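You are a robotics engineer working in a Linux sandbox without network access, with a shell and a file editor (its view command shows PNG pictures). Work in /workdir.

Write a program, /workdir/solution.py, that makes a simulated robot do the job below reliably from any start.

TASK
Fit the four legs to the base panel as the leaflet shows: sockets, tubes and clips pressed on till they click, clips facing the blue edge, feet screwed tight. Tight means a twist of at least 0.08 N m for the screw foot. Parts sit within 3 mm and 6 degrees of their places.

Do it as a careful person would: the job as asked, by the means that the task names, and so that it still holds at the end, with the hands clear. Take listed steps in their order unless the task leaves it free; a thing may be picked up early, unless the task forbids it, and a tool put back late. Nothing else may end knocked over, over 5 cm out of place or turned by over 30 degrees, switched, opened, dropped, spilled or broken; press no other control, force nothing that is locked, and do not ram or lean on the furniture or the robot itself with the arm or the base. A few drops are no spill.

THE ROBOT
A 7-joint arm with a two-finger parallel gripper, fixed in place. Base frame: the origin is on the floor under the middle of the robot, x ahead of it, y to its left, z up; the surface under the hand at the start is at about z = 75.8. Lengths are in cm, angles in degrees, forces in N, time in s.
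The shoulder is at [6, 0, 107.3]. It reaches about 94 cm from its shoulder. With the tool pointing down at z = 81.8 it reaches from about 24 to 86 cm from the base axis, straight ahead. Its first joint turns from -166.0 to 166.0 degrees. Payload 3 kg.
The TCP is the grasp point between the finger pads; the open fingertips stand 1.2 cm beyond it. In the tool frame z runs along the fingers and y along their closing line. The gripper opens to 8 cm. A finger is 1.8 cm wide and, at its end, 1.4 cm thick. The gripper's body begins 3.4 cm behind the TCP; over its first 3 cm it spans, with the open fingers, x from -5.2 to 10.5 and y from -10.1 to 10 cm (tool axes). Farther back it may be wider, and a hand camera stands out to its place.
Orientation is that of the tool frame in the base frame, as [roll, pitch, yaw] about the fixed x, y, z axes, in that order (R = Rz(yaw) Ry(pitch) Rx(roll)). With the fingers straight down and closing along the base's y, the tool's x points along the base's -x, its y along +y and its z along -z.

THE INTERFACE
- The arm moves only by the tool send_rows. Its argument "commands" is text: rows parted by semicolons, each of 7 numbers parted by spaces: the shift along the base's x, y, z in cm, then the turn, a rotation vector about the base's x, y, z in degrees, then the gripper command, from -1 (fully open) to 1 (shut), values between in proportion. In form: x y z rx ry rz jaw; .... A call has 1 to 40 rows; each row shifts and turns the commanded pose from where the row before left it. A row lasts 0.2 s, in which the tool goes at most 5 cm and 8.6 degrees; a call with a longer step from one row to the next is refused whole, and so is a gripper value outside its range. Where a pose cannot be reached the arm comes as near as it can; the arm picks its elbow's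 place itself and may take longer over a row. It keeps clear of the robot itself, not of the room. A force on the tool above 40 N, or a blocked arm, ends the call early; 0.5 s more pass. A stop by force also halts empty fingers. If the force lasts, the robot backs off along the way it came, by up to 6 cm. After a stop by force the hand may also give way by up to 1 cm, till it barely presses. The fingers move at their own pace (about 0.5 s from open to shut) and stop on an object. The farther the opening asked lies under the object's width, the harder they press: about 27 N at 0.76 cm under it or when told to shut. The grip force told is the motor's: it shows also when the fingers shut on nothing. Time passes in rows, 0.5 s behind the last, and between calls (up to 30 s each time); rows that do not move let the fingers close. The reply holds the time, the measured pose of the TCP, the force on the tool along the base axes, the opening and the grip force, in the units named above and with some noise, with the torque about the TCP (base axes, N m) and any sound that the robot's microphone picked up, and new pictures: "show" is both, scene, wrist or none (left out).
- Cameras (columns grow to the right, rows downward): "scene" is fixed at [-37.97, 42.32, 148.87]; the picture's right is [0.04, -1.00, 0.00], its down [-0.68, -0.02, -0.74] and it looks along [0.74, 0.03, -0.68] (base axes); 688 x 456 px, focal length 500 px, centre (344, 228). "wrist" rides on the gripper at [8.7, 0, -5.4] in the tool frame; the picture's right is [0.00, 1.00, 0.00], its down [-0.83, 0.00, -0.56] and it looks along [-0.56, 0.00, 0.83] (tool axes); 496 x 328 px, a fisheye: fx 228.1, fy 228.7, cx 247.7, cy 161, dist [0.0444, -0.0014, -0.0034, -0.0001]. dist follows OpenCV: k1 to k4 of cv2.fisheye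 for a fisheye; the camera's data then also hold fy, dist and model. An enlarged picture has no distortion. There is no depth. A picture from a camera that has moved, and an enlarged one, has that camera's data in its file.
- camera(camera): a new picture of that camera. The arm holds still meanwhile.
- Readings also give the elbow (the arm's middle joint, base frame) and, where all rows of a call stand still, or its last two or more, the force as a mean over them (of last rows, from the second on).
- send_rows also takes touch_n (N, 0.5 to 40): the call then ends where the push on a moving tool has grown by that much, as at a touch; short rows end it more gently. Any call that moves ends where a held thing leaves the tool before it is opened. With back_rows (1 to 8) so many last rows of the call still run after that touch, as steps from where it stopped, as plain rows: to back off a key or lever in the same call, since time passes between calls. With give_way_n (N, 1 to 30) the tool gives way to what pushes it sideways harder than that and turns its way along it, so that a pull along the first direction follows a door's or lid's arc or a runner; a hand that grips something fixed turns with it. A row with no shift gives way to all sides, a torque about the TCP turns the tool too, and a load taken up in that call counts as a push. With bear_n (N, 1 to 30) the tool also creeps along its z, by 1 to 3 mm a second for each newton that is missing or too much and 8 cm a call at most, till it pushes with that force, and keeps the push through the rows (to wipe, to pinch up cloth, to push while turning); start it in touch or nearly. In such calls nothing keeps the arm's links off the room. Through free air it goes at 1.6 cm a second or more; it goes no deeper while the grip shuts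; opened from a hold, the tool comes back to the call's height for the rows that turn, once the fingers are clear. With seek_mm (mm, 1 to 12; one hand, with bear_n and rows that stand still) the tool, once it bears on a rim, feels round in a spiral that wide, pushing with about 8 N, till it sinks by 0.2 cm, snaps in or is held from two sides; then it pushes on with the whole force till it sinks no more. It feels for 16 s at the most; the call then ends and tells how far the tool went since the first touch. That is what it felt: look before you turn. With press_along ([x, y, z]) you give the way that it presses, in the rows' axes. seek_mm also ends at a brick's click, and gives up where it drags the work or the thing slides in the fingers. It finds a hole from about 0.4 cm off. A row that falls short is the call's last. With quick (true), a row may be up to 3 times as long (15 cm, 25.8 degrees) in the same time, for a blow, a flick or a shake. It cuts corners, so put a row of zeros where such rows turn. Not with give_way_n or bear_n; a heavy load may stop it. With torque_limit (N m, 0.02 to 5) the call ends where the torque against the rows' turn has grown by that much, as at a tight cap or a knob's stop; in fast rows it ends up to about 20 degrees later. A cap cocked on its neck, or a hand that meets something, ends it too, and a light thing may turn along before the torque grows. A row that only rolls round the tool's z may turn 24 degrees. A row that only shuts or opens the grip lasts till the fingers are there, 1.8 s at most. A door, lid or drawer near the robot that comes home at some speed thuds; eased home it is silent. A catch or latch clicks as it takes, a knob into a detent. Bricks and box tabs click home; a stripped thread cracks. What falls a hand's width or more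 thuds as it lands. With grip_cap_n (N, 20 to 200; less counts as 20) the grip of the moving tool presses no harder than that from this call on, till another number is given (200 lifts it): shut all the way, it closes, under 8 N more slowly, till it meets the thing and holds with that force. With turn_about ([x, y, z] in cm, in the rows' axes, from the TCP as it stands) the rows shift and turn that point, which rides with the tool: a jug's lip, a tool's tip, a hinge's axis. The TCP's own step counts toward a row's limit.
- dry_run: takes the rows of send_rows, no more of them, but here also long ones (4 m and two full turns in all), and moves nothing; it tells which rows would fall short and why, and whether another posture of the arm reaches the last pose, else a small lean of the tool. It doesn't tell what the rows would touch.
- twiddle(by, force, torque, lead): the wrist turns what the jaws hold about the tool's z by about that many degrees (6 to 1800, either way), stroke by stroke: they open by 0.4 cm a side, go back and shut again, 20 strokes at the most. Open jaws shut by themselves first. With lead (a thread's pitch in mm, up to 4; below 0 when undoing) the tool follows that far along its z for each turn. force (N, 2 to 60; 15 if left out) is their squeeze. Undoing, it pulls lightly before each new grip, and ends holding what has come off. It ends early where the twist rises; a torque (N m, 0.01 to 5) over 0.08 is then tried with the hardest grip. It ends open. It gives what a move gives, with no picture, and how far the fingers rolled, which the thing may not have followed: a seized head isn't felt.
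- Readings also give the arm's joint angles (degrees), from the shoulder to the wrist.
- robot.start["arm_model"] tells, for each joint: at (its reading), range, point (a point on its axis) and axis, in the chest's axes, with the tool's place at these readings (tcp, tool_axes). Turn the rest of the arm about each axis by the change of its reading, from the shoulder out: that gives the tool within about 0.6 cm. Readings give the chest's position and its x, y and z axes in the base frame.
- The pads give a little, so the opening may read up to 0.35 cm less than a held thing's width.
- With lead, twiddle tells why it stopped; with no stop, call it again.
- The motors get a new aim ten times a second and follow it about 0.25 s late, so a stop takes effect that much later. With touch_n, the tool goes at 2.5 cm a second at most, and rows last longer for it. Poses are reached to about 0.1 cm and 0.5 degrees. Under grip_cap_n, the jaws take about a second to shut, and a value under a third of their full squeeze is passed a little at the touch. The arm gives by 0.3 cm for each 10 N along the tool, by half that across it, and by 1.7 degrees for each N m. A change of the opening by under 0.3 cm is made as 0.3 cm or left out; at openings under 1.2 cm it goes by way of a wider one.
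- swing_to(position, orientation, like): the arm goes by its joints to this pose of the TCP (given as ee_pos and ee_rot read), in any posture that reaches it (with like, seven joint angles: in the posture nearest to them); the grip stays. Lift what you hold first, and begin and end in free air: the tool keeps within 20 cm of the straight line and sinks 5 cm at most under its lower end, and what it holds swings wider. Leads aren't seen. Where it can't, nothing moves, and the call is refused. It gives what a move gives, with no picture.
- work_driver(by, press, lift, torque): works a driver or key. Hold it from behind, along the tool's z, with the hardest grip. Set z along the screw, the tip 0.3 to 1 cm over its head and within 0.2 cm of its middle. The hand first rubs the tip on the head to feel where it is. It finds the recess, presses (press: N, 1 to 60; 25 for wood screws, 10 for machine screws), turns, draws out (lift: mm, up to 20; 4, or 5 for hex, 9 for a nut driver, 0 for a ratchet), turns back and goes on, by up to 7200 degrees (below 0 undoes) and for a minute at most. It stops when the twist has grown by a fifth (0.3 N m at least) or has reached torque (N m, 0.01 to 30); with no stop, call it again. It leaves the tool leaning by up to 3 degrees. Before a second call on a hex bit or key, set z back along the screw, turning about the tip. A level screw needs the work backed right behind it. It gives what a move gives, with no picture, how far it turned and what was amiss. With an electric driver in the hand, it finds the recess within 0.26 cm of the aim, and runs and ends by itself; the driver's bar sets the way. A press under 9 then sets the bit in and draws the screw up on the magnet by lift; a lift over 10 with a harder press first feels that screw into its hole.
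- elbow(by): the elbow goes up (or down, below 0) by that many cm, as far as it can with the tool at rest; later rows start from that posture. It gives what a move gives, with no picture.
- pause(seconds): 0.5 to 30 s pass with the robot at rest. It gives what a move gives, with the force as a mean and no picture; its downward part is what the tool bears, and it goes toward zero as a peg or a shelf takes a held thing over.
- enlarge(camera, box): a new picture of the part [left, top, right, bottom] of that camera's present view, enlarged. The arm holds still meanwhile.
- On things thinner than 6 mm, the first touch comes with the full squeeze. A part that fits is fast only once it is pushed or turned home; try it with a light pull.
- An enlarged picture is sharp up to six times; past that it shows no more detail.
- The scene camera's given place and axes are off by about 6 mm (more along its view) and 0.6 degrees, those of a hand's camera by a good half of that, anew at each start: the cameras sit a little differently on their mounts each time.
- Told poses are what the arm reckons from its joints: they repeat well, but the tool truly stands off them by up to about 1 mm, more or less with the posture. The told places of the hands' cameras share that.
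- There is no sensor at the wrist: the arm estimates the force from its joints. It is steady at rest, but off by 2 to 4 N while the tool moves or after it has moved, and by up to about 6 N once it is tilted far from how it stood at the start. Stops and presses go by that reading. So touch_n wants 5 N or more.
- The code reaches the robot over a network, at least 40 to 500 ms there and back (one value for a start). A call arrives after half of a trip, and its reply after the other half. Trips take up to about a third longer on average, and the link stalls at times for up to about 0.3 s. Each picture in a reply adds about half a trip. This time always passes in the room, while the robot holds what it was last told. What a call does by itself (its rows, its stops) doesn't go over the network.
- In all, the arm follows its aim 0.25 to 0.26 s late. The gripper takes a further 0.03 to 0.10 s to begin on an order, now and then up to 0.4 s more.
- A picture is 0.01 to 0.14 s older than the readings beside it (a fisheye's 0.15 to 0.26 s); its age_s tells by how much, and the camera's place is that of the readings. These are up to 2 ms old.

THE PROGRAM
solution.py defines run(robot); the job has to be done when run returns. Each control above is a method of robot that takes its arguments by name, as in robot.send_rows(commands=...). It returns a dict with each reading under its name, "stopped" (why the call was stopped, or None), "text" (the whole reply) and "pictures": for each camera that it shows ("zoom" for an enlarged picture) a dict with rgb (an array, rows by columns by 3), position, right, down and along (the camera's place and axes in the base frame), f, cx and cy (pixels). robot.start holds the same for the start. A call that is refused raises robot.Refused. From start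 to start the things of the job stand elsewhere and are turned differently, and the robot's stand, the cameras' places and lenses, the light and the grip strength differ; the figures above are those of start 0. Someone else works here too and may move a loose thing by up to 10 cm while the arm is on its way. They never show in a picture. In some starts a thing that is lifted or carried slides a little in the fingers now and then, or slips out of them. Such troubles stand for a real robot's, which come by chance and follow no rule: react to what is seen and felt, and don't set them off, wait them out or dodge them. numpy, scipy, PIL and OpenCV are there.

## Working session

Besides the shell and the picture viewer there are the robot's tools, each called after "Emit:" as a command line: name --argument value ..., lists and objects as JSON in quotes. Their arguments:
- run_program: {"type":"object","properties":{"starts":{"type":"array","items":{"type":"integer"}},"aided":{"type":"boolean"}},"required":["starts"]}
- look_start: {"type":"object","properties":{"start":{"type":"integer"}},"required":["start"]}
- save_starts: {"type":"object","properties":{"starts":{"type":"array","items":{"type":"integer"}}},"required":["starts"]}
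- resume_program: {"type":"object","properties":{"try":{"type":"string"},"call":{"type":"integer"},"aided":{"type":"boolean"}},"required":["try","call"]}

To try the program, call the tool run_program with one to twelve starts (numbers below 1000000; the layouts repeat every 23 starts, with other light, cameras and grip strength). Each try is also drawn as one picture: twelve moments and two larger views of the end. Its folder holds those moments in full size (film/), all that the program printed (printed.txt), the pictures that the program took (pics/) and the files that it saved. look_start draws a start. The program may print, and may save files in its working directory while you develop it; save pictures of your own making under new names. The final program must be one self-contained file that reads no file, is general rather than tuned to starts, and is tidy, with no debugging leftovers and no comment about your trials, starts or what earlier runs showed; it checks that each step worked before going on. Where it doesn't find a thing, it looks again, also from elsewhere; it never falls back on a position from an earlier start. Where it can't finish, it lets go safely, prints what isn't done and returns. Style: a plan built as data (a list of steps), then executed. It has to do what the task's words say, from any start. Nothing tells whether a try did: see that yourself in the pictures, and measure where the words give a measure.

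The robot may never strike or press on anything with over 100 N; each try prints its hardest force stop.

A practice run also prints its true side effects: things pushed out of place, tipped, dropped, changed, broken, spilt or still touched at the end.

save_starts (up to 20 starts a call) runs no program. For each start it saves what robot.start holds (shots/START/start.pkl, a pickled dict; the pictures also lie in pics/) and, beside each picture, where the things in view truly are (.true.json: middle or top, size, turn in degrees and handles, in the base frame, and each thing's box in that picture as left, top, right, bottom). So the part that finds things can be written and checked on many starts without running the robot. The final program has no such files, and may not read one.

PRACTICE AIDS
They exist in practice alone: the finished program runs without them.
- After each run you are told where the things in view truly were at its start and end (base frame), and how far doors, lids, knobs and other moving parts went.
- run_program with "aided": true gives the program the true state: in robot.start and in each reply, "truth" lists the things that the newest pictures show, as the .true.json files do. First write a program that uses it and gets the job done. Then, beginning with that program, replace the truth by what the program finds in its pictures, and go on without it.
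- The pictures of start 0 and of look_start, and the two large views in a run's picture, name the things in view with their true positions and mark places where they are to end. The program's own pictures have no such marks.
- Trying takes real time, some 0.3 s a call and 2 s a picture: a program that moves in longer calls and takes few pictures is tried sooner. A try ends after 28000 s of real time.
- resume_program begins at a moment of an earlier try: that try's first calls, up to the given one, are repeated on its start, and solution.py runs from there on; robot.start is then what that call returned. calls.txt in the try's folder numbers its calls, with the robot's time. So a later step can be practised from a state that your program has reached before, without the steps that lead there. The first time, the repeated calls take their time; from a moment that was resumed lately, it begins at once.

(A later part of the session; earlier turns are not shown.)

Emit:
run_program --starts '[44,61,62,63,64,65,66]'

```text
start 44: the program ran to its end; ended at 1150 s after 545 calls; force stops 0; side effects: none; picture: runs/035_start44/film.png
truly, at the start (base frame, cm): leg socket middle [36.6, 63.4, 75.9], turned 22.0 degrees; leg socket middle [58.3, 6.7, 75.9], turned -75.0 degrees; leg socket middle [24.0, 50.7, 75.9], turned 37.0 degrees; leg socket middle [72.2, 21.5, 75.9], turned -47.0 degrees; leg tube middle [46.4, 69.8, 75.6], turned -1.0 degrees; leg tube middle [55.8, -4.6, 75.6], turned -69.0 degrees; leg tube middle [17.7, 40.3, 75.6], turned -140.0 degrees; leg tube middle [68.8, 38.6, 75.6], turned 159.0 degrees; kickboard clip middle [57.6, 50.4, 75.2], turned 23.0 degrees; kickboard clip middle [90.3, 11.8, 75.2], turned 156.0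 degrees; screw foot middle [13.4, 70.2, 75.9], turned -152.0 degrees; screw foot middle [44.0, 8.6, 76.6], turned 83.0 degrees; screw foot middle [33.6, 74.1, 76.6], turned 161.0 degrees; screw foot middle [72.5, -11.0, 75.9], turned 113.0 degrees; drilled block middle [14.5, 61.4, 75.6], turned -40.0 degrees
truly, at the end (base frame, cm): leg socket middle [29.5, 36.6, 76.7], turned 135.0 degrees; leg socket middle [41.1, 48.2, 76.7], turned 45.0 degrees; leg socket middle [62.4, 27.0, 76.7], turned 45.0 degrees; leg socket middle [50.8, 15.4, 76.7], turned -45.0 degrees; leg tube middle [41.1, 48.3, 82.1], turned -15.0 degrees; leg tube middle [50.7, 15.4, 82.1], turned -14.0 degrees; leg tube middle [29.5, 36.6, 82.1], turned 106.0 degrees; leg tube middle [62.4, 27.0, 82.1], turned -44.0 degrees; kickboard clip middle [29.1, 36.2, 79.9], turned -45.0 degrees; kickboard clip middle [50.3, 15.0, 79.9], turned -44.0 degrees; screw foot middle [50.7, 15.4, 87.7], turned -174.0 degrees; screw foot middle [62.4, 26.9, 87.7], turned -142.0 degrees; screw foot middle [41.1, 48.3, 87.7], turned 50.0 degrees; screw foot middle [29.5, 36.6, 87.7], turned 46.0 degrees
All four legs are fitted.

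start 61: the program ran to its end; ended at 1400 s after 648 calls; force stops 0; side effects: none; picture: runs/035_start61/film.png
truly, at the start (base frame, cm): leg socket middle [45.4, 33.1, 75.9], turned 13.0 degrees; leg socket middle [57.8, -24.3, 75.9], turned -146.0 degrees; leg socket middle [57.2, 31.4, 75.9], turned -41.0 degrees; leg socket middle [81.5, -31.0, 75.9], turned -111.0 degrees; leg tube middle [79.0, 22.7, 75.6], turned -111.0 degrees; leg tube middle [43.3, -7.5, 75.6], turned -89.0 degrees; leg tube middle [87.4, 34.2, 75.6], turned 2.0 degrees; leg tube middle [80.9, -19.5, 75.6], turned -61.0 degrees; kickboard clip middle [67.0, 31.5, 75.2], turned 54.0 degrees; kickboard clip middle [62.3, -41.8, 75.2], turned 137.0 degrees; screw foot middle [50.2, 52.4, 76.6], turned -110.0 degrees; screw foot middle [49.4, -43.6, 76.6], turned -53.0 degrees; screw foot middle [44.3, 24.1, 76.6], turned 156.0 degrees; screw foot middle [71.2, -19.0, 76.6], turned 43.0 degrees
truly, at the end (base frame, cm): leg socket middle [68.2, -10.0, 76.7], turned 0.0 degrees; leg socket middle [68.2, 20.0, 76.7], turned 0.0 degrees; leg socket middle [51.8, 20.0, 76.7], turned -90.0 degrees; leg socket middle [51.8, -10.0, 76.7], turned 90.0 degrees; leg tube middle [51.8, 20.0, 82.1], turned 81.0 degrees; leg tube middle [68.2, 20.0, 82.1], turned -45.0 degrees; leg tube middle [51.8, -10.0, 82.1], turned -48.0 degrees; leg tube middle [68.2, -10.0, 82.1], turned 130.0 degrees; kickboard clip middle [51.2, 20.0, 79.9], turned -90.0 degrees; kickboard clip middle [51.2, -10.0, 79.9], turned -90.0 degrees; screw foot middle [51.8, 20.0, 87.7], turned -126.0 degrees; screw foot middle [68.2, 19.9, 87.7], turned 140.0 degrees; screw foot middle [51.8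, -10.1, 87.7], turned 31.0 degrees; screw foot middle [68.2, -10.0, 87.7], turned 34.0 degrees
All four legs are fitted.

start 62: the program ran to its end; ended at 1356 s after 582 calls; force stops 0; side effects: none; picture: runs/035_start62/film.png
truly, at the start (base frame, cm): leg socket middle [41.2, 32.8, 75.9], turned 90.0 degrees; leg socket middle [62.8, -14.8, 75.9], turned -145.0 degrees; leg socket middle [75.6, 48.3, 75.9], turned 116.0 degrees; leg socket middle [74.9, 1.3, 75.9], turned 173.0 degrees; leg tube middle [72.1, 22.1, 75.6], turned -84.0 degrees; leg tube middle [79.9, -19.6, 75.6], turned -104.0 degrees; leg tube middle [81.9, 37.5, 75.6], turned 138.0 degrees; leg tube middle [72.2, -13.9, 75.6], turned -64.0 degrees; kickboard clip middle [72.1, 37.9, 75.2], turned -11.0 degrees; kickboard clip middle [53.0, -40.0, 75.2], turned 23.0 degrees; screw foot middle [54.0, 48.4, 77.2], turned 141.0 degrees; screw foot middle [52.0, -16.9, 76.6], turned -56.0 degrees; screw foot middle [42.1, 58.7, 76.6], turned 5.0 degrees; screw foot middle [45.4, -41.3, 76.6], turned 3.0 degrees; drilled block middle [52.5, -28.5, 75.6], turned -90.0 degrees
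truly, at the end (base frame, cm): leg socket middle [63.2, 25.0, 76.7], turned 0.0 degrees; leg socket middle [46.8, 25.0, 76.7], turned 90.0 degrees; leg socket middle [46.8, -5.0, 76.7], turned -90.0 degrees; leg socket middle [63.2, -5.0, 76.7], turned -180.0 degrees; leg tube middle [63.3, 25.0, 82.1], turned -60.0 degrees; leg tube middle [46.8, 25.0, 82.1], turned 86.0 degrees; leg tube middle [46.8, -5.0, 82.1], turned -94.0 degrees; leg tube middle [63.2, -5.0, 82.1], turned -69.0 degrees; kickboard clip middle [46.2, -5.0, 79.9], turned -90.0 degrees; kickboard clip middle [46.2, 25.0, 79.9], turned -89.0 degrees; screw foot middle [46.8, -5.0, 87.7], turned 155.0 degrees; screw foot middle [63.2, -5.0, 87.7], turned -53.0 degrees; screw foot middle [46.8, 25.0, 87.7], turned -101.0 degrees; screw foot middle [63.3, 25.0, 87.7], turned 53.0 degrees
All four legs are fitted.

start 63: the program ran to its end; ended at 1354 s after 622 calls; force stops 0; side effects: none; picture: runs/035_start63/film.png
truly, at the start (base frame, cm): leg socket middle [39.2, 35.6, 75.9], turned 102.0 degrees; leg socket middle [51.6, -14.9, 75.9], turned -21.0 degrees; leg socket middle [59.3, 38.6, 75.9], turned -149.0 degrees; leg socket middle [76.3, -11.7, 75.9], turned -149.0 degrees; leg tube middle [53.4, 32.5, 75.5], turned 97.0 degrees; leg tube middle [39.5, -11.6, 75.6], turned -12.0 degrees; leg tube middle [36.0, 46.0, 75.6], turned 86.0 degrees; leg tube middle [37.7, -18.3, 75.6], turned 36.0 degrees; kickboard clip middle [74.7, 22.3, 75.2], turned -14.0 degrees; kickboard clip middle [74.2, 7.7, 75.2], turned -166.0 degrees; screw foot middle [47.0, 60.2, 76.6], turned 109.0 degrees; screw foot middle [50.0, -40.5, 76.6], turned 46.0 degrees;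 screw foot middle [37.8, 26.6, 76.6], turned 115.0 degrees; screw foot middle [62.7, -19.8, 76.6], turned -14.0 degrees; drilled block middle [52.5, -28.5, 75.6], turned -90.0 degrees
truly, at the end (base frame, cm): leg socket middle [63.2, -5.0, 76.7], turned 0.0 degrees; leg socket middle [46.8, -5.0, 76.7], turned 90.0 degrees; leg socket middle [46.8, 25.0, 76.7], turned 0.0 degrees; leg socket middle [63.2, 25.0, 76.7], turned 0.0 degrees; leg tube middle [63.2, 25.0, 82.1], turned 85.0 degrees; leg tube middle [46.8, 25.0, 82.1], turned 60.0 degrees; leg tube middle [46.8, -5.0, 82.1], turned -48.0 degrees; leg tube middle [63.2, -5.0, 82.1], turned -120.0 degrees; kickboard clip middle [46.2, 25.0, 79.9], turned -90.0 degrees; kickboard clip middle [46.2, -5.0, 79.9], turned -90.0 degrees; screw foot middle [63.2, -4.9, 87.7], turned -87.0 degrees; screw foot middle [63.1, 24.9, 87.7], turned 99.0 degrees; screw foot middle [46.9, -5.0, 87.7], turned -20.0 degrees; screw foot middle [46.8, 25.0, 87.7], turned -107.0 degrees
press on the front left socket: the socket is not where it was
All four legs are fitted.

start 64: the program ran to its end; ended at 1144 s after 556 calls; force stops 0; side effects: none; picture: runs/035_start64/film.png
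truly, at the start (base frame, cm): leg socket middle [43.6, 35.0, 75.9], turned 175.0 degrees; leg socket middle [35.3, -24.8, 75.9], turned 71.0 degrees; leg socket middle [56.8, 33.1, 75.9], turned 41.0 degrees; leg socket middle [47.0, -24.6, 75.9], turned 41.0 degrees; leg tube middle [67.9, 44.7, 75.6], turned 72.0 degrees; leg tube middle [76.6, -34.0, 75.6], turned -82.0 degrees; leg tube middle [31.2, 42.2, 75.6], turned -84.0 degrees; leg tube middle [79.7, -19.0, 75.6], turned -16.0 degrees; kickboard clip middle [68.9, 13.5, 75.2], turned -34.0 degrees; kickboard clip middle [63.0, -22.3, 75.2], turned 13.0 degrees; screw foot middle [51.1, 55.7, 76.6], turned 135.0 degrees; screw foot middle [38.0, -39.0, 76.6], turned -112.0 degrees; screw foot middle [66.4, 29.3, 76.6], turned -21.0 degrees; screw foot middle [48.7, -41.8, 76.6], turned 81.0 degrees; drilled block middle [47.5, 43.5, 75.6], turned -90.0 degrees
truly, at the end (base frame, cm): leg socket middle [41.8, 20.0, 76.7], turned -90.0 degrees; leg socket middle [41.8, -10.0, 76.7], turned -180.0 degrees; leg socket middle [58.2, -10.0, 76.7], turned -180.0 degrees; leg socket middle [58.2, 20.0, 76.7], turned 90.0 degrees; leg tube middle [58.2, 20.0, 82.1], turned 80.0 degrees; leg tube middle [41.8, -10.1, 82.1], turned -60.0 degrees; leg tube middle [41.8, 20.0, 82.1], turned 59.0 degrees; leg tube middle [58.2, -10.1, 82.1], turned -60.0 degrees; kickboard clip middle [41.2, -10.0, 79.9], turned -90.0 degrees; kickboard clip middle [41.2, 20.0, 79.9], turned -90.0 degrees; screw foot middle [58.2, -10.1, 87.7], turned -22.0 degrees; screw foot middle [41.7, -10.1, 87.7], turned -37.0 degrees; screw foot middle [58.2, 20.0, 87.7], turned -168.0 degrees; screw foot middle [41.8, 19.9, 87.7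], turned -127.0 degrees; leaflet middle [86.0, 10.5, 87.3], turned -84.0 degrees
All four legs are fitted.

start 65: the program ran to its end; ended at 1266 s after 618 calls; force stops 0; side effects: none; picture: runs/035_start65/film.png
truly, at the start (base frame, cm): leg socket middle [72.0, 15.0, 75.9], turned -61.0 degrees; leg socket middle [52.2, -55.4, 75.9], turned -172.0 degrees; leg socket middle [60.4, 23.2, 75.9], turned -43.0 degrees; leg socket middle [73.3, -19.7, 75.9], turned 100.0 degrees; leg tube middle [65.9, 36.2, 75.6], turned 19.0 degrees; leg tube middle [39.2, -31.2, 75.5], turned 0.0 degrees; leg tube middle [50.6, 45.7, 75.6], turned -150.0 degrees; leg tube middle [72.4, -36.2, 75.6], turned -152.0 degrees; kickboard clip middle [71.5, 1.4, 75.2], turned 165.0 degrees; kickboard clip middle [59.1, -28.8, 75.2], turned -6.0 degrees; screw foot middle [47.5, 18.6, 76.6], turned 53.0 degrees; screw foot middle [33.4, -17.1, 76.6], turned -105.0 degrees; screw foot middle [38.1, 46.4, 76.6], turned -81.0 degrees; screw foot middle [48.5, -28.2, 76.6], turned 15.0 degrees; drilled block middle [47.5, 33.5, 75.6], turned -90.0 degrees
truly, at the end (base frame, cm): leg socket middle [58.2, 10.0, 76.7], turned -90.0 degrees; leg socket middle [41.8, -20.0, 76.7], turned 180.0 degrees; leg socket middle [41.8, 10.0, 76.7], turned -90.0 degrees; leg socket middle [58.2, -20.0, 76.7], turned 0.0 degrees; leg tube middle [58.3, 10.1, 82.1], turned -27.0 degrees; leg tube middle [41.8, -20.0, 82.1], turned -48.0 degrees; leg tube middle [58.2, -20.0, 82.1], turned -79.0 degrees; leg tube middle [41.8, 10.0, 82.1], turned 130.0 degrees; kickboard clip middle [41.2, 10.0, 79.9], turned -91.0 degrees; kickboard clip middle [41.2, -20.0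, 79.9], turned -90.0 degrees; screw foot middle [58.2, -19.9, 87.7], turned -152.0 degrees; screw foot middle [41.8, -20.0, 87.7], turned -6.0 degrees; screw foot middle [58.3, 10.1, 87.7], turned 59.0 degrees; screw foot middle [41.7, 10.0, 87.7], turned 139.0 degrees
press on the rear right tube: the part slipped out of the fingers
All four legs are fitted.

start 66: the program ran to its end; ended at 1262 s after 586 calls; force stops 0; side effects: none; picture: runs/035_start66/film.png
truly, at the start (base frame, cm): leg socket middle [1.5, 49.8, 75.9], turned -47.0 degrees; leg socket middle [41.2, 20.8, 75.9], turned -46.0 degrees; leg socket middle [35.3, 65.0, 75.9], turned 164.0 degrees; leg socket middle [48.9, 48.6, 75.9], turned 156.0 degrees; leg tube middle [9.5, 57.1, 75.6], turned 61.0 degrees; leg tube middle [48.4, 17.9, 75.6], turned 40.0 degrees; leg tube middle [22.6, 69.7, 75.6], turned -161.0 degrees; leg tube middle [71.9, 20.3, 75.6], turned 32.0 degrees; kickboard clip middle [20.7, 81.5, 75.2], turned -75.0 degrees; kickboard clip middle [68.0, 44.2, 75.2], turned 111.0 degrees; screw foot middle [14.9, 72.6, 76.6], turned 134.0 degrees; screw foot middle [46.2, 29.9, 76.6], turned 4.0 degrees; screw foot middle [6.5, 39.3, 76.6], turned 16.0 degrees; screw foot middle [63.0, 4.9, 76.6], turned 88.0 degrees; drilled block middle [53.7, 13.4, 75.6], turned -45.0 degrees
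truly, at the end (base frame, cm): leg socket middle [33.1, 26.0, 76.7], turned -135.0 degrees; leg socket middle [44.7, 37.6, 76.7], turned 135.0 degrees; leg socket middle [23.5, 58.8, 76.7], turned -135.0 degrees; leg socket middle [11.9, 47.2, 76.7], turned 135.0 degrees; leg tube middle [11.8, 47.3, 82.1], turned 105.0 degrees; leg tube middle [44.7, 37.6, 82.1], turned -61.0 degrees; leg tube middle [23.5, 58.8, 82.1], turned -15.0 degrees; leg tube middle [33.1, 26.0, 82.1], turned -14.0 degrees; kickboard clip middle [32.7, 25.6, 79.9], turned -46.0 degrees; kickboard clip middle [11.4, 46.8, 79.9], turned -45.0 degrees; screw foot middle [11.8, 47.3, 87.7], turned 165.0 degrees; screw foot middle [44.8, 37.5, 87.7], turned 140.0 degrees; screw foot middle [33.1, 26.0, 87.7], turned 15.0 degrees; screw foot middle [23.5, 58.8, 87.7], turned 177.0 degrees
press on the front right clip: the clip is not where it was
All four legs are fitted.
```

View /workdir/runs/035_start65/film.png

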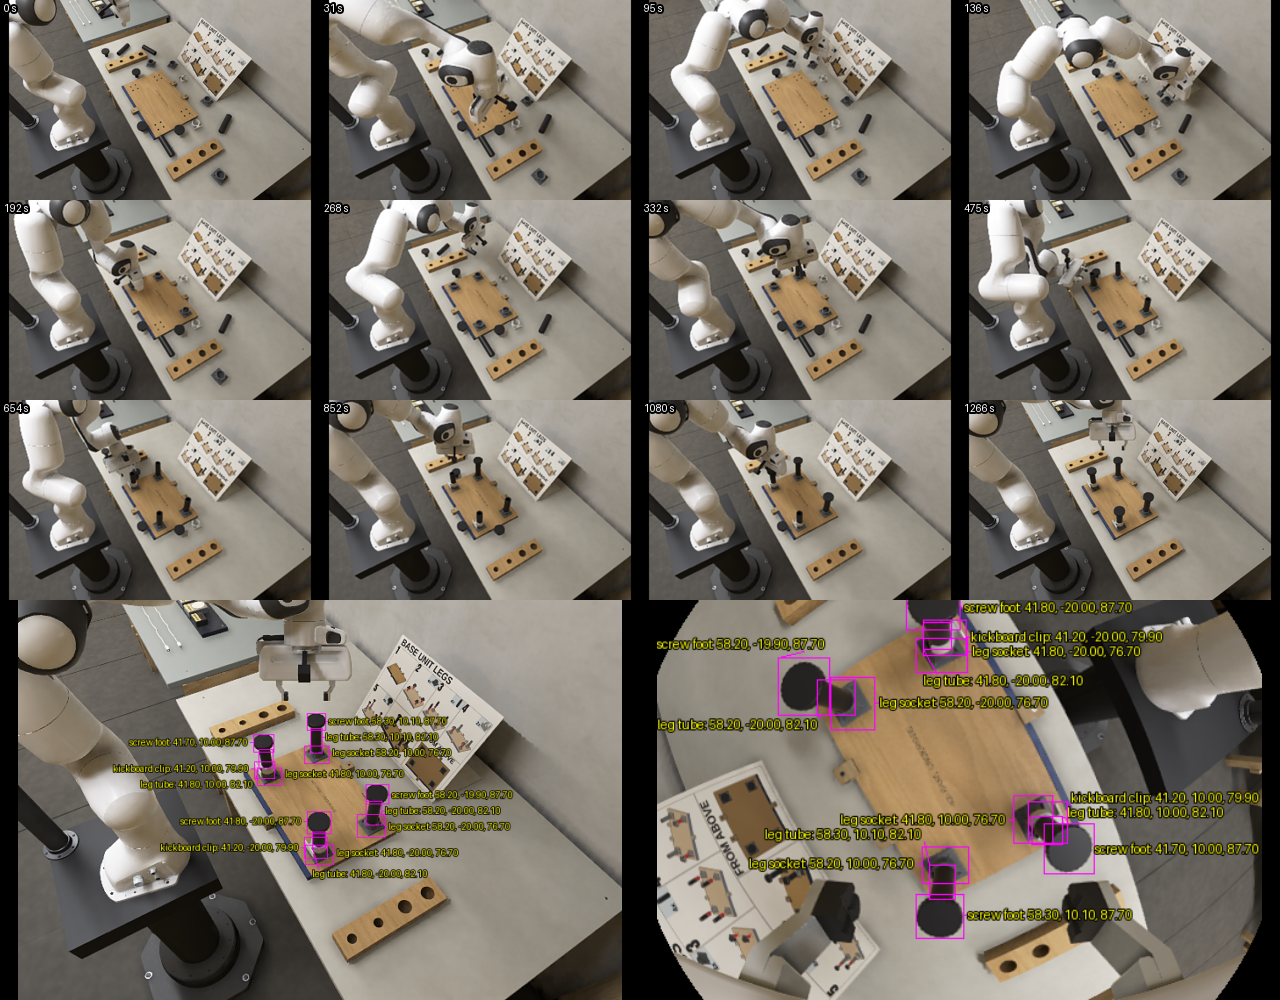

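```bash
cd /workdir; for n in 44 61 62 63 64 65 66; do echo "== $n: snaps $(grep -c 'heard: snap' runs/035_start$n/log.txt) tight $(grep -c 'rose to the torq' runs/035_start$n/log.txt) other: $(grep -o 'heard: [a-z ]*' runs/035_start$n/log.txt | grep -v snap | sort | uniq -c | tr '\n' ';') straight $(grep -c STRAIGHTENED runs/035_start$n/log.txt) nudge $(grep -c NUDGE runs/035_start$n/log.txt) setdown $(grep -c '^set_down' runs/035_start$n/log.txt) $(tail -1 runs/035_start$n/log.txt)"; done; cat runs/035_start65/printed.txt
```

```text
== 44: snaps 10 tight 4 other:  straight 0 nudge 0 setdown 0 END T 1055.01 calls 544 cpu 101.96 MB 303
== 61: snaps 10 tight 4 other:  straight 0 nudge 0 setdown 4 END T 1278.92 calls 647 cpu 152.35 MB 303
== 62: snaps 10 tight 4 other:  straight 0 nudge 0 setdown 2 END T 1213.05 calls 581 cpu 128.53 MB 303
== 63: snaps 10 tight 4 other:  straight 0 nudge 0 setdown 2 END T 1234.50 calls 621 cpu 133.43 MB 303
== 64: snaps 10 tight 4 other:  straight 0 nudge 0 setdown 1 END T 1041.13 calls 555 cpu 109.58 MB 303
== 65: snaps 10 tight 4 other:  straight 0 nudge 0 setdown 2 END T 1151.60 calls 617 cpu 143.63 MB 303
== 66: snaps 10 tight 4 other:  straight 0 nudge 0 setdown 1 END T 1131.69 calls 585 cpu 116.50 MB 303
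press on the rear right tube: the part slipped out of the fingers
All four legs are fitted.
```

Emit:
run_program --starts '[67,68,69,70,71,72,73]'

```text
start 67: the program ran to its end; ended at 1403 s after 576 calls; force stops 0; side effects: none; picture: runs/036_start67/film.png
truly, at the start (base frame, cm): leg socket middle [36.6, 63.4, 75.9], turned 22.0 degrees; leg socket middle [58.3, 6.7, 75.9], turned -75.0 degrees; leg socket middle [24.0, 50.7, 75.9], turned 37.0 degrees; leg socket middle [72.2, 21.5, 75.9], turned -47.0 degrees; leg tube middle [46.4, 69.8, 75.6], turned -1.0 degrees; leg tube middle [55.8, -4.6, 75.6], turned -69.0 degrees; leg tube middle [17.7, 40.3, 75.6], turned -140.0 degrees; leg tube middle [68.8, 38.6, 75.6], turned 159.0 degrees; kickboard clip middle [57.6, 50.4, 75.2], turned 23.0 degrees; kickboard clip middle [90.3, 11.8, 75.2], turned 156.0 degrees; screw foot middle [13.4, 70.2, 75.9], turned -152.0 degrees; screw foot middle [44.0, 8.6, 76.6], turned 83.0 degrees; screw foot middle [33.6, 74.1, 76.6], turned 161.0 degrees; screw foot middle [72.5, -11.0, 75.9], turned 113.0 degrees; drilled block middle [14.5, 61.4, 75.6], turned -40.0 degrees
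truly, at the end (base frame, cm): leg socket middle [29.5, 36.6, 76.7], turned 135.0 degrees; leg socket middle [62.4, 27.0, 76.7], turned -135.0 degrees; leg socket middle [41.1, 48.2, 76.7], turned 45.0 degrees; leg socket middle [50.8, 15.4, 76.7], turned 135.0 degrees; leg tube middle [41.1, 48.2, 82.1], turned -14.0 degrees; leg tube middle [50.7, 15.4, 82.1], turned -15.0 degrees; leg tube middle [29.6, 36.6, 82.1], turned 105.0 degrees; leg tube middle [62.3, 27.0, 82.1], turned -45.0 degrees; kickboard clip middle [29.1, 36.2, 79.9], turned -45.0 degrees; kickboard clip middle [50.3, 15.0, 79.9], turned -44.0 degrees; screw foot middle [50.7, 15.4, 87.7], turned -116.0 degrees; screw foot middle [62.3, 27.0, 87.7], turned -9.0 degrees; screw foot middle [41.1, 48.2, 87.7], turned -101.0 degrees; screw foot middle [29.6, 36.6, 87.7], turned 45.0 degrees; leaflet middle [76.7, 55.8, 87.3], turned -50.0 degrees
press on the rear right socket: the socket is not where it was
All four legs are fitted.

start 68: the program ran to its end; ended at 1482 s after 608 calls; force stops 0; side effects: none; picture: runs/036_start68/film.png
truly, at the start (base frame, cm): leg socket middle [16.6, 51.5, 75.9], turned -17.0 degrees; leg socket middle [57.0, 15.9, 75.9], turned 100.0 degrees; leg socket middle [32.3, 66.7, 75.9], turned -73.0 degrees; leg socket middle [68.2, 20.5, 75.9], turned 9.0 degrees; leg tube middle [27.1, 56.0, 75.6], turned 3.0 degrees; leg tube middle [73.3, 31.9, 75.6], turned 20.0 degrees; leg tube middle [8.5, 64.8, 75.6], turned 36.0 degrees; leg tube middle [68.7, 49.0, 75.6], turned 117.0 degrees; kickboard clip middle [49.7, 69.3, 75.2], turned -37.0 degrees; kickboard clip middle [68.9, 4.4, 75.2], turned -134.0 degrees; screw foot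 middle [19.6, 84.5, 76.6], turned 24.0 degrees; screw foot middle [75.2, -0.5, 76.6], turned -1.0 degrees; screw foot middle [11.0, 76.0, 76.6], turned 149.0 degrees; screw foot middle [87.8, 26.6, 77.2], turned 135.0 degrees; drilled block middle [20.5, 67.9, 75.6], turned -45.0 degrees
truly, at the end (base frame, cm): leg socket middle [65.9, 37.6, 76.7], turned 135.0 degrees; leg socket middle [33.1, 47.2, 76.7], turned -135.0 degrees; leg socket middle [54.3, 26.0, 76.7], turned 135.0 degrees; leg socket middle [44.7, 58.8, 76.7], turned 135.0 degrees; leg tube middle [44.6, 58.8, 82.1], turned 145.0 degrees; leg tube middle [65.9, 37.6, 82.1], turned -65.0 degrees; leg tube middle [33.1, 47.2, 82.1], turned 127.0 degrees; leg tube middle [54.3, 26.0, 82.1], turned -37.0 degrees; kickboard clip middle [53.9, 25.6, 79.9], turned -44.0 degrees; kickboard clip middle [32.7, 46.8, 79.9], turned -45.0 degrees; screw foot middle [33.1, 47.1, 87.7], turned -167.0 degrees; screw foot middle [44.6, 58.7, 87.7], turned 55.0 degrees; screw foot middle [65.9, 37.7, 87.7], turned -71.0 degrees; screw foot middle [87.8, 26.6, 77.2], turned 135.0 degrees; leaflet middle [72.9, 67.8, 87.3], turned -46.0 degrees
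put in the front right foot: no foot can be gripped
put in the front right foot: no foot can be gripped
put in the front right foot: no foot can be gripped
put in the front right foot: no foot can be gripped
Not done: put in the front right foot; screw the front right foot tight; take the hand away

start 69: the program ran to its end; ended at 1464 s after 591 calls; force stops 0; side effects: none; picture: runs/036_start69/film.png
truly, at the start (base frame, cm): leg socket middle [24.1, 45.2, 75.9], turned 61.0 degrees; leg socket middle [80.2, -1.0, 75.9], turned -65.0 degrees; leg socket middle [47.9, 65.7, 75.9], turned 77.0 degrees; leg socket middle [71.0, 44.6, 75.9], turned 105.0 degrees; leg tube middle [16.0, 67.1, 75.6], turned 42.0 degrees; leg tube middle [47.5, 11.1, 75.6], turned -146.0 degrees; leg tube middle [6.0, 60.3, 75.6], turned 82.0 degrees; leg tube middle [87.9, 21.5, 75.6], turned -45.0 degrees; kickboard clip middle [30.2, 53.7, 75.2], turned 48.0 degrees; kickboard clip middle [78.0, 26.6, 75.2], turned -180.0 degrees; screw foot middle [23.8, 78.8, 76.6], turned -54.0 degrees; screw foot middle [92.4, 8.8, 76.6], turned -131.0 degrees; screw foot middle [11.2, 49.7, 75.9], turned -3.0 degrees; screw foot middle [42.7, 19.1, 76.6], turned -165.0 degrees; drilled block middle [22.9, 62.4, 75.6], turned -47.0 degrees
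truly, at the end (base frame, cm): leg socket middle [33.1, 40.2, 76.7], turned 135.0 degrees; leg socket middle [65.9, 30.6, 76.7], turned -45.0 degrees; leg socket middle [44.7, 51.8, 76.7], turned -135.0 degrees; leg socket middle [54.3, 19.0, 76.7], turned 45.0 degrees; leg tube middle [44.7, 51.8, 82.1], turned -25.0 degrees; leg tube middle [65.9, 30.5, 82.1], turned -1.0 degrees; leg tube middle [33.1, 40.1, 82.1], turned 105.0 degrees; leg tube middle [54.3, 19.0, 82.1], turned -14.0 degrees; kickboard clip middle [32.7, 39.7, 79.9], turned -44.0 degrees; kickboard clip middle [53.9, 18.5, 79.9], turned -45.0 degrees; screw foot middle [65.8, 30.5, 87.7], turned 57.0 degrees; screw foot middle [33.2, 40.1, 87.7], turned 98.0 degrees; screw foot middle [54.3, 19.0, 87.7], turned -34.0 degrees; screw foot middle [44.7, 51.7, 87.7], turned 78.0 degrees
All four legs are fitted.

start 70: the program ran to its end; ended at 1448 s after 600 calls; force stops 0; side effects: none; picture: runs/036_start70/film.png
truly, at the start (base frame, cm): leg socket middle [41.3, 52.6, 75.9], turned 52.0 degrees; leg socket middle [41.1, -47.0, 75.9], turned 178.0 degrees; leg socket middle [43.3, 27.3, 75.9], turned -43.0 degrees; leg socket middle [71.8, -41.2, 75.9], turned -106.0 degrees; leg tube middle [69.7, 24.0, 75.6], turned 104.0 degrees; leg tube middle [68.5, -10.1, 75.6], turned 41.0 degrees; leg tube middle [56.1, 25.9, 75.6], turned 161.0 degrees; leg tube middle [51.2, -26.3, 75.6], turned -118.0 degrees; kickboard clip middle [69.7, 7.5, 75.2], turned -60.0 degrees; kickboard clip middle [62.8, -24.9, 75.2], turned 23.0 degrees; screw foot middle [50.1, 51.5, 76.6], turned 103.0 degrees; screw foot middle [34.1, -23.1, 76.6], turned 19.0 degrees; screw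 foot middle [58.7, 48.1, 76.6], turned 133.0 degrees; screw foot middle [55.3, -50.0, 76.6], turned 114.0 degrees
truly, at the end (base frame, cm): leg socket middle [41.8, -15.0, 76.7], turned 90.0 degrees; leg socket middle [41.8, 15.0, 76.7], turned -90.0 degrees; leg socket middle [58.2, -15.0, 76.7], turned -90.0 degrees; leg socket middle [58.2, 15.0, 76.7], turned 90.0 degrees; leg tube middle [41.8, -15.0, 82.1], turned -60.0 degrees; leg tube middle [41.8, 15.0, 82.1], turned 120.0 degrees; leg tube middle [58.2, 14.9, 82.1], turned 71.0 degrees; leg tube middle [58.2, -15.0, 82.1], turned -70.0 degrees; kickboard clip middle [41.2, -15.0, 79.9], turned -89.0 degrees; kickboard clip middle [41.2, 15.0, 79.9], turned -90.0 degrees; screw foot middle [58.2, -15.0, 87.7], turned -52.0 degrees; screw foot middle [41.9, -15.0, 87.7], turned 74.0 degrees; screw foot middle [41.8, 14.9, 87.7], turned 157.0 degrees; screw foot middle [58.2, 14.9, 87.7], turned 59.0 degrees
press on the rear left socket: the part slipped out of the fingers
press on the front right socket: the part slipped out of the fingers
All four legs are fitted.

start 71: the program ran to its end; ended at 1002 s after 548 calls; force stops 0; side effects: ul tube0 on the floor; picture: runs/036_start71/film.png
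truly, at the start (base frame, cm): leg socket middle [13.7, 45.6, 75.9], turned -46.0 degrees; leg socket middle [49.4, 7.4, 75.9], turned -40.0 degrees; leg socket middle [50.4, 57.0, 75.9], turned -62.0 degrees; leg socket middle [58.9, 18.2, 75.9], turned -110.0 degrees; leg tube middle [-4.1, 55.5, 75.6], turned -167.0 degrees; leg tube middle [64.0, -8.9, 75.5], turned -106.0 degrees; leg tube middle [13.8, 78.1, 75.6], turned -100.0 degrees; leg tube middle [70.1, -6.0, 75.6], turned 169.0 degrees; kickboard clip middle [30.7, 66.1, 75.2], turned -167.0 degrees; kickboard clip middle [82.0, 30.0, 75.2], turned 55.0 degrees; screw foot middle [21.8, 33.5, 76.6], turned 15.0 degrees; screw foot middle [77.9, -1.6, 76.6], turned 22.0 degrees; screw foot middle [2.6, 68.7, 76.6], turned -32.0 degrees; screw foot middle [82.9, 9.6, 76.6], turned -41.0 degrees; drilled block middle [13.4, 60.8, 75.6], turned -45.0 degrees; leaflet middle [67.5, 65.7, 87.3], turned -51.0 degrees
truly, at the end (base frame, cm): leg socket middle [26.0, 40.2, 76.7], turned 135.0 degrees; leg socket middle [58.8, 30.5, 76.7], turned 45.0 degrees; leg socket middle [37.6, 51.8, 76.7], turned -135.0 degrees; leg socket middle [47.2, 19.0, 76.7], turned 135.0 degrees; leg tube middle [-49.7, 30.4, 1.6], turned -68.0 degrees; leg tube middle [26.0, 40.2, 82.1], turned 99.0 degrees; leg tube middle [37.7, 51.8, 82.1], turned -15.0 degrees; leg tube middle [58.8, 30.5, 82.1], turned -75.0 degrees; kickboard clip middle [30.7, 66.1, 75.2], turned -167.0 degrees; kickboard clip middle [82.0, 30.0, 75.2], turned 55.0 degrees; screw foot middle [21.8, 33.5, 76.6], turned 15.0 degrees; screw foot middle [77.9, -1.6, 76.6], turned 22.0 degrees; screw foot middle [2.6, 68.7, 76.6], turned -32.0 degrees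; screw foot middle [82.9, 9.6, 76.6], turned -41.0 degrees
press on the rear right tube: the part slipped out of the fingers
press on the front left tube: the part slipped out of the fingers
press on the front right tube: no tube is to be seen
press on the front right tube: no tube can be gripped
press on the front right tube: no tube can be gripped
press on the front right tube: no tube can be gripped
Not done: press on the front right tube; press on the front left clip; press on the front right clip; put in the rear left foot; screw the rear left foot tight; put in the rear right foot; screw the rear right foot tight; put in the front left foot; screw the front left foot tight; put in the front right foot; screw the front right foot tight; take the hand away

start 72: the program ran to its end; ended at 1319 s after 646 calls; force stops 0; side effects: none; picture: runs/036_start72/film.png
truly, at the start (base frame, cm): leg socket middle [42.7, 54.7, 75.9], turned -97.0 degrees; leg socket middle [42.0, -23.0, 75.9], turned 65.0 degrees; leg socket middle [62.5, 29.0, 75.9], turned 153.0 degrees; leg socket middle [52.4, -24.5, 75.9], turned -48.0 degrees; leg tube middle [38.6, 35.1, 75.6], turned 124.0 degrees; leg tube middle [36.9, -44.6, 75.6], turned -146.0 degrees; leg tube middle [76.6, 42.6, 75.6], turned 119.0 degrees; leg tube middle [73.7, -13.0, 75.6], turned 141.0 degrees; kickboard clip middle [75.3, 12.0, 75.2], turned 161.0 degrees; kickboard clip middle [69.0, -25.7, 75.2], turned 175.0 degrees; screw foot middle [51.8, 32.3, 76.6], turned -117.0 degrees; screw foot middle [74.8, -36.0, 76.6], turned -148.0 degrees; screw foot middle [56.8, 56.0, 76.6], turned 15.0 degrees; screw foot middle [52.3, -41.8, 76.6], turned -75.0 degrees; drilled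 block middle [52.5, -33.5, 75.6], turned -90.0 degrees
truly, at the end (base frame, cm): leg socket middle [63.2, -10.0, 76.7], turned -180.0 degrees; leg socket middle [46.8, 20.0, 76.7], turned 90.0 degrees; leg socket middle [46.8, -10.0, 76.7], turned -90.0 degrees; leg socket middle [63.2, 20.0, 76.7], turned 90.0 degrees; leg tube middle [63.2, 19.9, 82.1], turned 90.0 degrees; leg tube middle [46.7, 20.0, 82.1], turned 66.0 degrees; leg tube middle [46.8, -10.0, 82.1], turned -46.0 degrees; leg tube middle [63.2, -10.0, 82.1], turned -80.0 degrees; kickboard clip middle [46.2, 20.0, 79.9], turned -91.0 degrees; kickboard clip middle [46.2, -10.0, 79.9], turned -89.0 degrees; screw foot middle [63.2, -10.0, 87.7], turned 138.0 degrees; screw foot middle [63.2, 19.9, 87.7], turned -141.0 degrees; screw foot middle [46.8, -10.0, 87.7], turned 70.0 degrees; screw foot middle [46.7, 19.9, 87.7], turned 169.0 degrees; leaflet middle [93.0, 4.0, 87.3], turned -95.0 degrees
press on the front right socket: the part slipped out of the fingers
put in the rear right foot: the part slipped out of the fingers
All four legs are fitted.

start 73: the program ran to its end; ended at 1533 s after 629 calls; force stops 0; side effects: none; picture: runs/036_start73/film.png
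truly, at the start (base frame, cm): leg socket middle [15.5, 50.2, 75.9], turned 90.0 degrees; leg socket middle [58.9, 16.2, 75.9], turned 49.0 degrees; leg socket middle [28.2, 60.1, 75.9], turned -61.0 degrees; leg socket middle [51.2, 11.3, 75.9], turned -44.0 degrees; leg tube middle [-3.3, 46.6, 75.6], turned -45.0 degrees; leg tube middle [35.1, 11.9, 75.6], turned 138.0 degrees; leg tube middle [15.1, 76.1, 75.6], turned 14.0 degrees; leg tube middle [45.6, 1.9, 75.6], turned -17.0 degrees; kickboard clip middle [41.6, 55.4, 75.2], turned 69.0 degrees; kickboard clip middle [68.4, 23.4, 75.2], turned 27.0 degrees; screw foot middle [8.2, 64.8, 76.6], turned 124.0 degrees; screw foot middle [63.1, -13.1, 76.6], turned -70.0 degrees; screw foot middle [15.4, 32.8, 76.6], turned 120.0 degrees; screw foot middle [60.3, 31.7, 76.6], turned -113.0 degrees; drilled block middle [64.3, 2.9, 75.6], turned -45.0 degrees
truly, at the end (base frame, cm): leg socket middle [55.3, 27.0, 76.7], turned -45.0 degrees; leg socket middle [34.1, 48.2, 76.7], turned 135.0 degrees; leg socket middle [43.7, 15.4, 76.7], turned -135.0 degrees; leg socket middle [22.5, 36.6, 76.7], turned 45.0 degrees; leg tube middle [22.5, 36.6, 82.1], turned 105.0 degrees; leg tube middle [43.7, 15.5, 82.1], turned -72.0 degrees; leg tube middle [34.0, 48.2, 82.1], turned 126.0 degrees; leg tube middle [55.3, 27.0, 82.1], turned -35.0 degrees; kickboard clip middle [22.0, 36.2, 79.9], turned -44.0 degrees; kickboard clip middle [43.3, 15.0, 79.9], turned -45.0 degrees; screw foot middle [55.3, 27.1, 87.7], turned -44.0 degrees; screw foot middle [34.0, 48.2, 87.7], turned -110.0 degrees; screw foot middle [43.6, 15.5, 87.7], turned -63.0 degrees; screw foot middle [22.5, 36.6, 87.7], turned -134.0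 degrees
press on the rear right socket: the socket is not where it was
All four legs are fitted.
```

```bash
cd /workdir; grep -n -E '^(==|!!|take|stock|NUDGE|set_down|recover|route)' runs/036_start68/log.txt | tail -40 | cut -c1-200; echo; grep -n -E '^(==|!!|take|stock|NUDGE|set_down|recover|route)' runs/034_start45/log.txt | tail -22 | cut -c1-200;  grep -n -E '^(take foot|NUDGE)' runs/031_start22/log.txt
```

```text
335:set_down [52.25 45.27 77.35] 1
349:take tube [52.26 45.3  77.4 ] (9.2, 90, 0) cost 1.71 open 5.10 path 2
386:== tube 3 T 698.92
387:take tube [68.58 49.04 75.53] (8.2, 90, 0.6) cost 3.50 open 4.30 path 2
402:set_down [52.25 45.27 77.35] 1
415:take tube [52.27 45.34 77.41] (10.2, 90, 0) cost 2.04 open 5.10 path 2
450:== clip 2 T 804.05
474:take clip [68.98  4.36 75.21] (270, 50, 0.7) cost 5.69 open 6.77 path 2
518:== clip 3 T 879.82
519:take clip [49.7  69.43 75.19] (180, 0, 2.8) cost 4.39 open 6.60 path 2
533:set_down [46.6  39.61 77.  ] 1
547:take clip [46.62 39.66 77.03] (270, 42, 1.4) cost 4.33 open 6.77 path 2
584:== foot 0 T 961.83
585:take foot [75.17 -0.5  76.57] (0, 0) cost 0.00 open 7.30 path 2
612:== screw 0
628:== foot 1 T 1067.44
629:take foot [10.92 75.97 76.61] (0, 0) cost 0.00 open 7.30 path 2
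660:== screw 1
677:== foot 2 T 1188.13
678:take foot [19.59 84.53 76.56] (25, 0) cost 1.62 open 7.30 path 2
708:== screw 2
725:== foot 3 T 1311.64
726:NUDGE foot [87.88 26.61 76.65] False
727:!! put in the front right foot: no foot can be gripped
728:recover
736:stock [0, 0, 0, 0, 0] l0.90 b0.91 b0.76 f0.71 T 1330.58
737:== foot 3 T 1330.58
738:NUDGE foot [87.88 26.61 76.65] False
739:!! put in the front right foot: no foot can be gripped
740:recover
748:stock [0, 0, 0, 0, 0] l0.90 b0.91 b0.76 f0.71 T 1350.79
749:== foot 3 T 1350.79
750:NUDGE foot [87.88 26.61 76.65] False
751:!! put in the front right foot: no foot can be gripped
752:recover
760:stock [0, 0, 0, 0, 0] l0.90 b0.91 b0.76 f0.71 T 1369.97
761:== foot 3 T 1369.97
762:NUDGE foot [87.88 26.61 76.65] False
763:!! put in the front right foot: no foot can be gripped
769:!! Not done: put in the front right foot; screw the front right foot tight; take the hand away

405:take tube [68.62 49.06 75.53] (8.2, 90, 0.6) cost 3.49 open 4.30 path 2
420:set_down [46.65 39.6  77.35] 1
433:take tube [46.63 39.59 77.38] (10.2, 90, 0) cost 1.96 open 5.10 path 2
470:== clip 2 T 750.71
494:take clip [69.01  4.31 75.22] (270, 50, 0.7) cost 5.85 open 6.77 path 2
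538:== clip 3 T 822.61
539:take clip [49.74 69.44 75.2 ] (180, 0, 2.8) cost 4.55 open 6.60 path 2
554:set_down [46.65 39.6  77.  ] 1
568:take clip [46.67 39.62 77.04] (270, 42, 1.4) cost 4.31 open 6.77 path 2
607:== foot 0 T 910.67
608:take foot [75.18 -0.51 76.56] (0, 0) cost 0.00 open 7.30 path 2
636:== screw 0
652:== foot 1 T 1008.79
653:take foot [10.94 75.97 76.62] (0, 0) cost 0.00 open 7.30 path 2
679:== screw 1
697:== foot 2 T 1112.89
698:take foot [19.61 84.54 76.55] (25, 0) cost 1.62 open 7.30 path 2
727:== screw 2
743:== foot 3 T 1231.31
744:take foot [87.85 26.65 77.13] (25, 0) cost 2.40 open 7.30 path 2
774:== screw 3
794:!! All four legs are fitted.
628:take foot [75.25 -0.58 76.58] (0, 0) cost 0.00 open 7.30 path 2
675:take foot [10.98 75.92 76.61] (0, 0) cost 0.00 open 7.30 path 2
723:take foot [19.67 84.47 76.55] (25, 0) cost 1.61 open 7.30 path 2
772:take foot [87.88 26.59 77.13] (25, 0) cost 2.39 open 7.30 path 2
```

```bash
cd /workdir; grep -n -E '^(==|!!|take|stock|NUDGE|set_down|recover|route)' runs/036_start71/log.txt | cut -c1-200
```

```text
46:stock [0, 0, 0, 0, 0] l0.91 b0.80 b0.77 f0.81 f0.81 t0.81 f0.78 t0.76 c0.74 t0.74 c0.73 t0.69 f0.65 s0.63 s0.62 s0.62 s0.61 T 183.10
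47:== socket 0 T 183.10
48:take socket [50.38 57.08 75.96] (0, 0, 0) cost 0.20 open 6.10 path 2
84:== socket 1 T 243.06
85:take socket [49.42  7.44 76.  ] (0, 0, 0) cost 0.20 open 6.10 path 2
123:== socket 2 T 291.14
124:take socket [13.69 45.66 75.99] (0, 0, 0) cost 0.20 open 6.10 path 2
160:== socket 3 T 337.78
161:take socket [58.89 18.29 76.03] (0, 0, 0) cost 0.39 open 6.10 path 2
196:== tube 0 T 383.05
203:take tube [13.79 78.07 75.58] (9.2, 90, 0) cost 1.92 open 5.10 path 2
241:== tube 1 T 439.39
268:take tube [64.02 -8.85 75.54] (4.0, 78, 0) cost 9.44 open 4.30 path 4
283:!! press on the rear right tube: the part slipped out of the fingers
284:recover
292:stock [0, 0, 0, 0, 0] l0.91 b0.80 b0.77 f0.81 f0.81 f0.78 c0.74 t0.74 c0.73 t0.69 f0.65 t0.75 T 494.32
293:== tube 1 T 494.32
294:take tube [70.06 -5.88 75.55] (7.0, 90, 0) cost 2.76 open 5.10 path 2
331:== tube 2 T 546.02
340:take tube [-4.12 55.58 75.51] (7.0, 90, 0) cost 2.46 open 5.10 path 2
355:!! press on the front left tube: the part slipped out of the fingers
356:recover
460:stock [0, 1, 0, 0, 0] l0.91 b0.80 b0.77 f0.81 f0.81 f0.78 c0.74 c0.73 f0.65 t0.75 T 687.02
461:== tube 2 T 687.02
474:take tube [59.85 -4.49 78.71] (9.2, 55, 0) cost 0.09 open 5.10 path 2
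511:== tube 3 T 750.17
512:!! press on the front right tube: no tube is to be seen
513:recover
615:stock [0, 0, 0, 0, 0] l0.91 b0.80 b0.77 f0.81 f0.81 f0.78 c0.74 c0.73 f0.65 t0.65 T 865.98
616:== tube 3 T 865.98
617:NUDGE tube [60.24 60.93 75.53] False
618:!! press on the front right tube: no tube can be gripped
619:recover
627:stock [0, 0, 0, 0, 0] l0.91 b0.80 b0.77 f0.81 f0.81 f0.78 c0.74 c0.73 f0.65 t0.65 T 936.29
628:== tube 3 T 936.29
629:NUDGE tube [60.24 60.93 75.53] False
630:!! press on the front right tube: no tube can be gripped
631:recover
639:stock [0, 0, 0, 0, 0] l0.91 b0.80 b0.77 f0.81 f0.81 f0.78 c0.74 c0.73 f0.65 t0.65 T 1003.71
640:== tube 3 T 1003.71
641:NUDGE tube [60.24 60.93 75.53] False
642:!! press on the front right tube: no tube can be gripped
649:!! Not done: press on the front right tube; press on the front left clip; press on the front right clip; put in the rear left foot; screw the rear left foot tight; put in the rear right foot; scre
```

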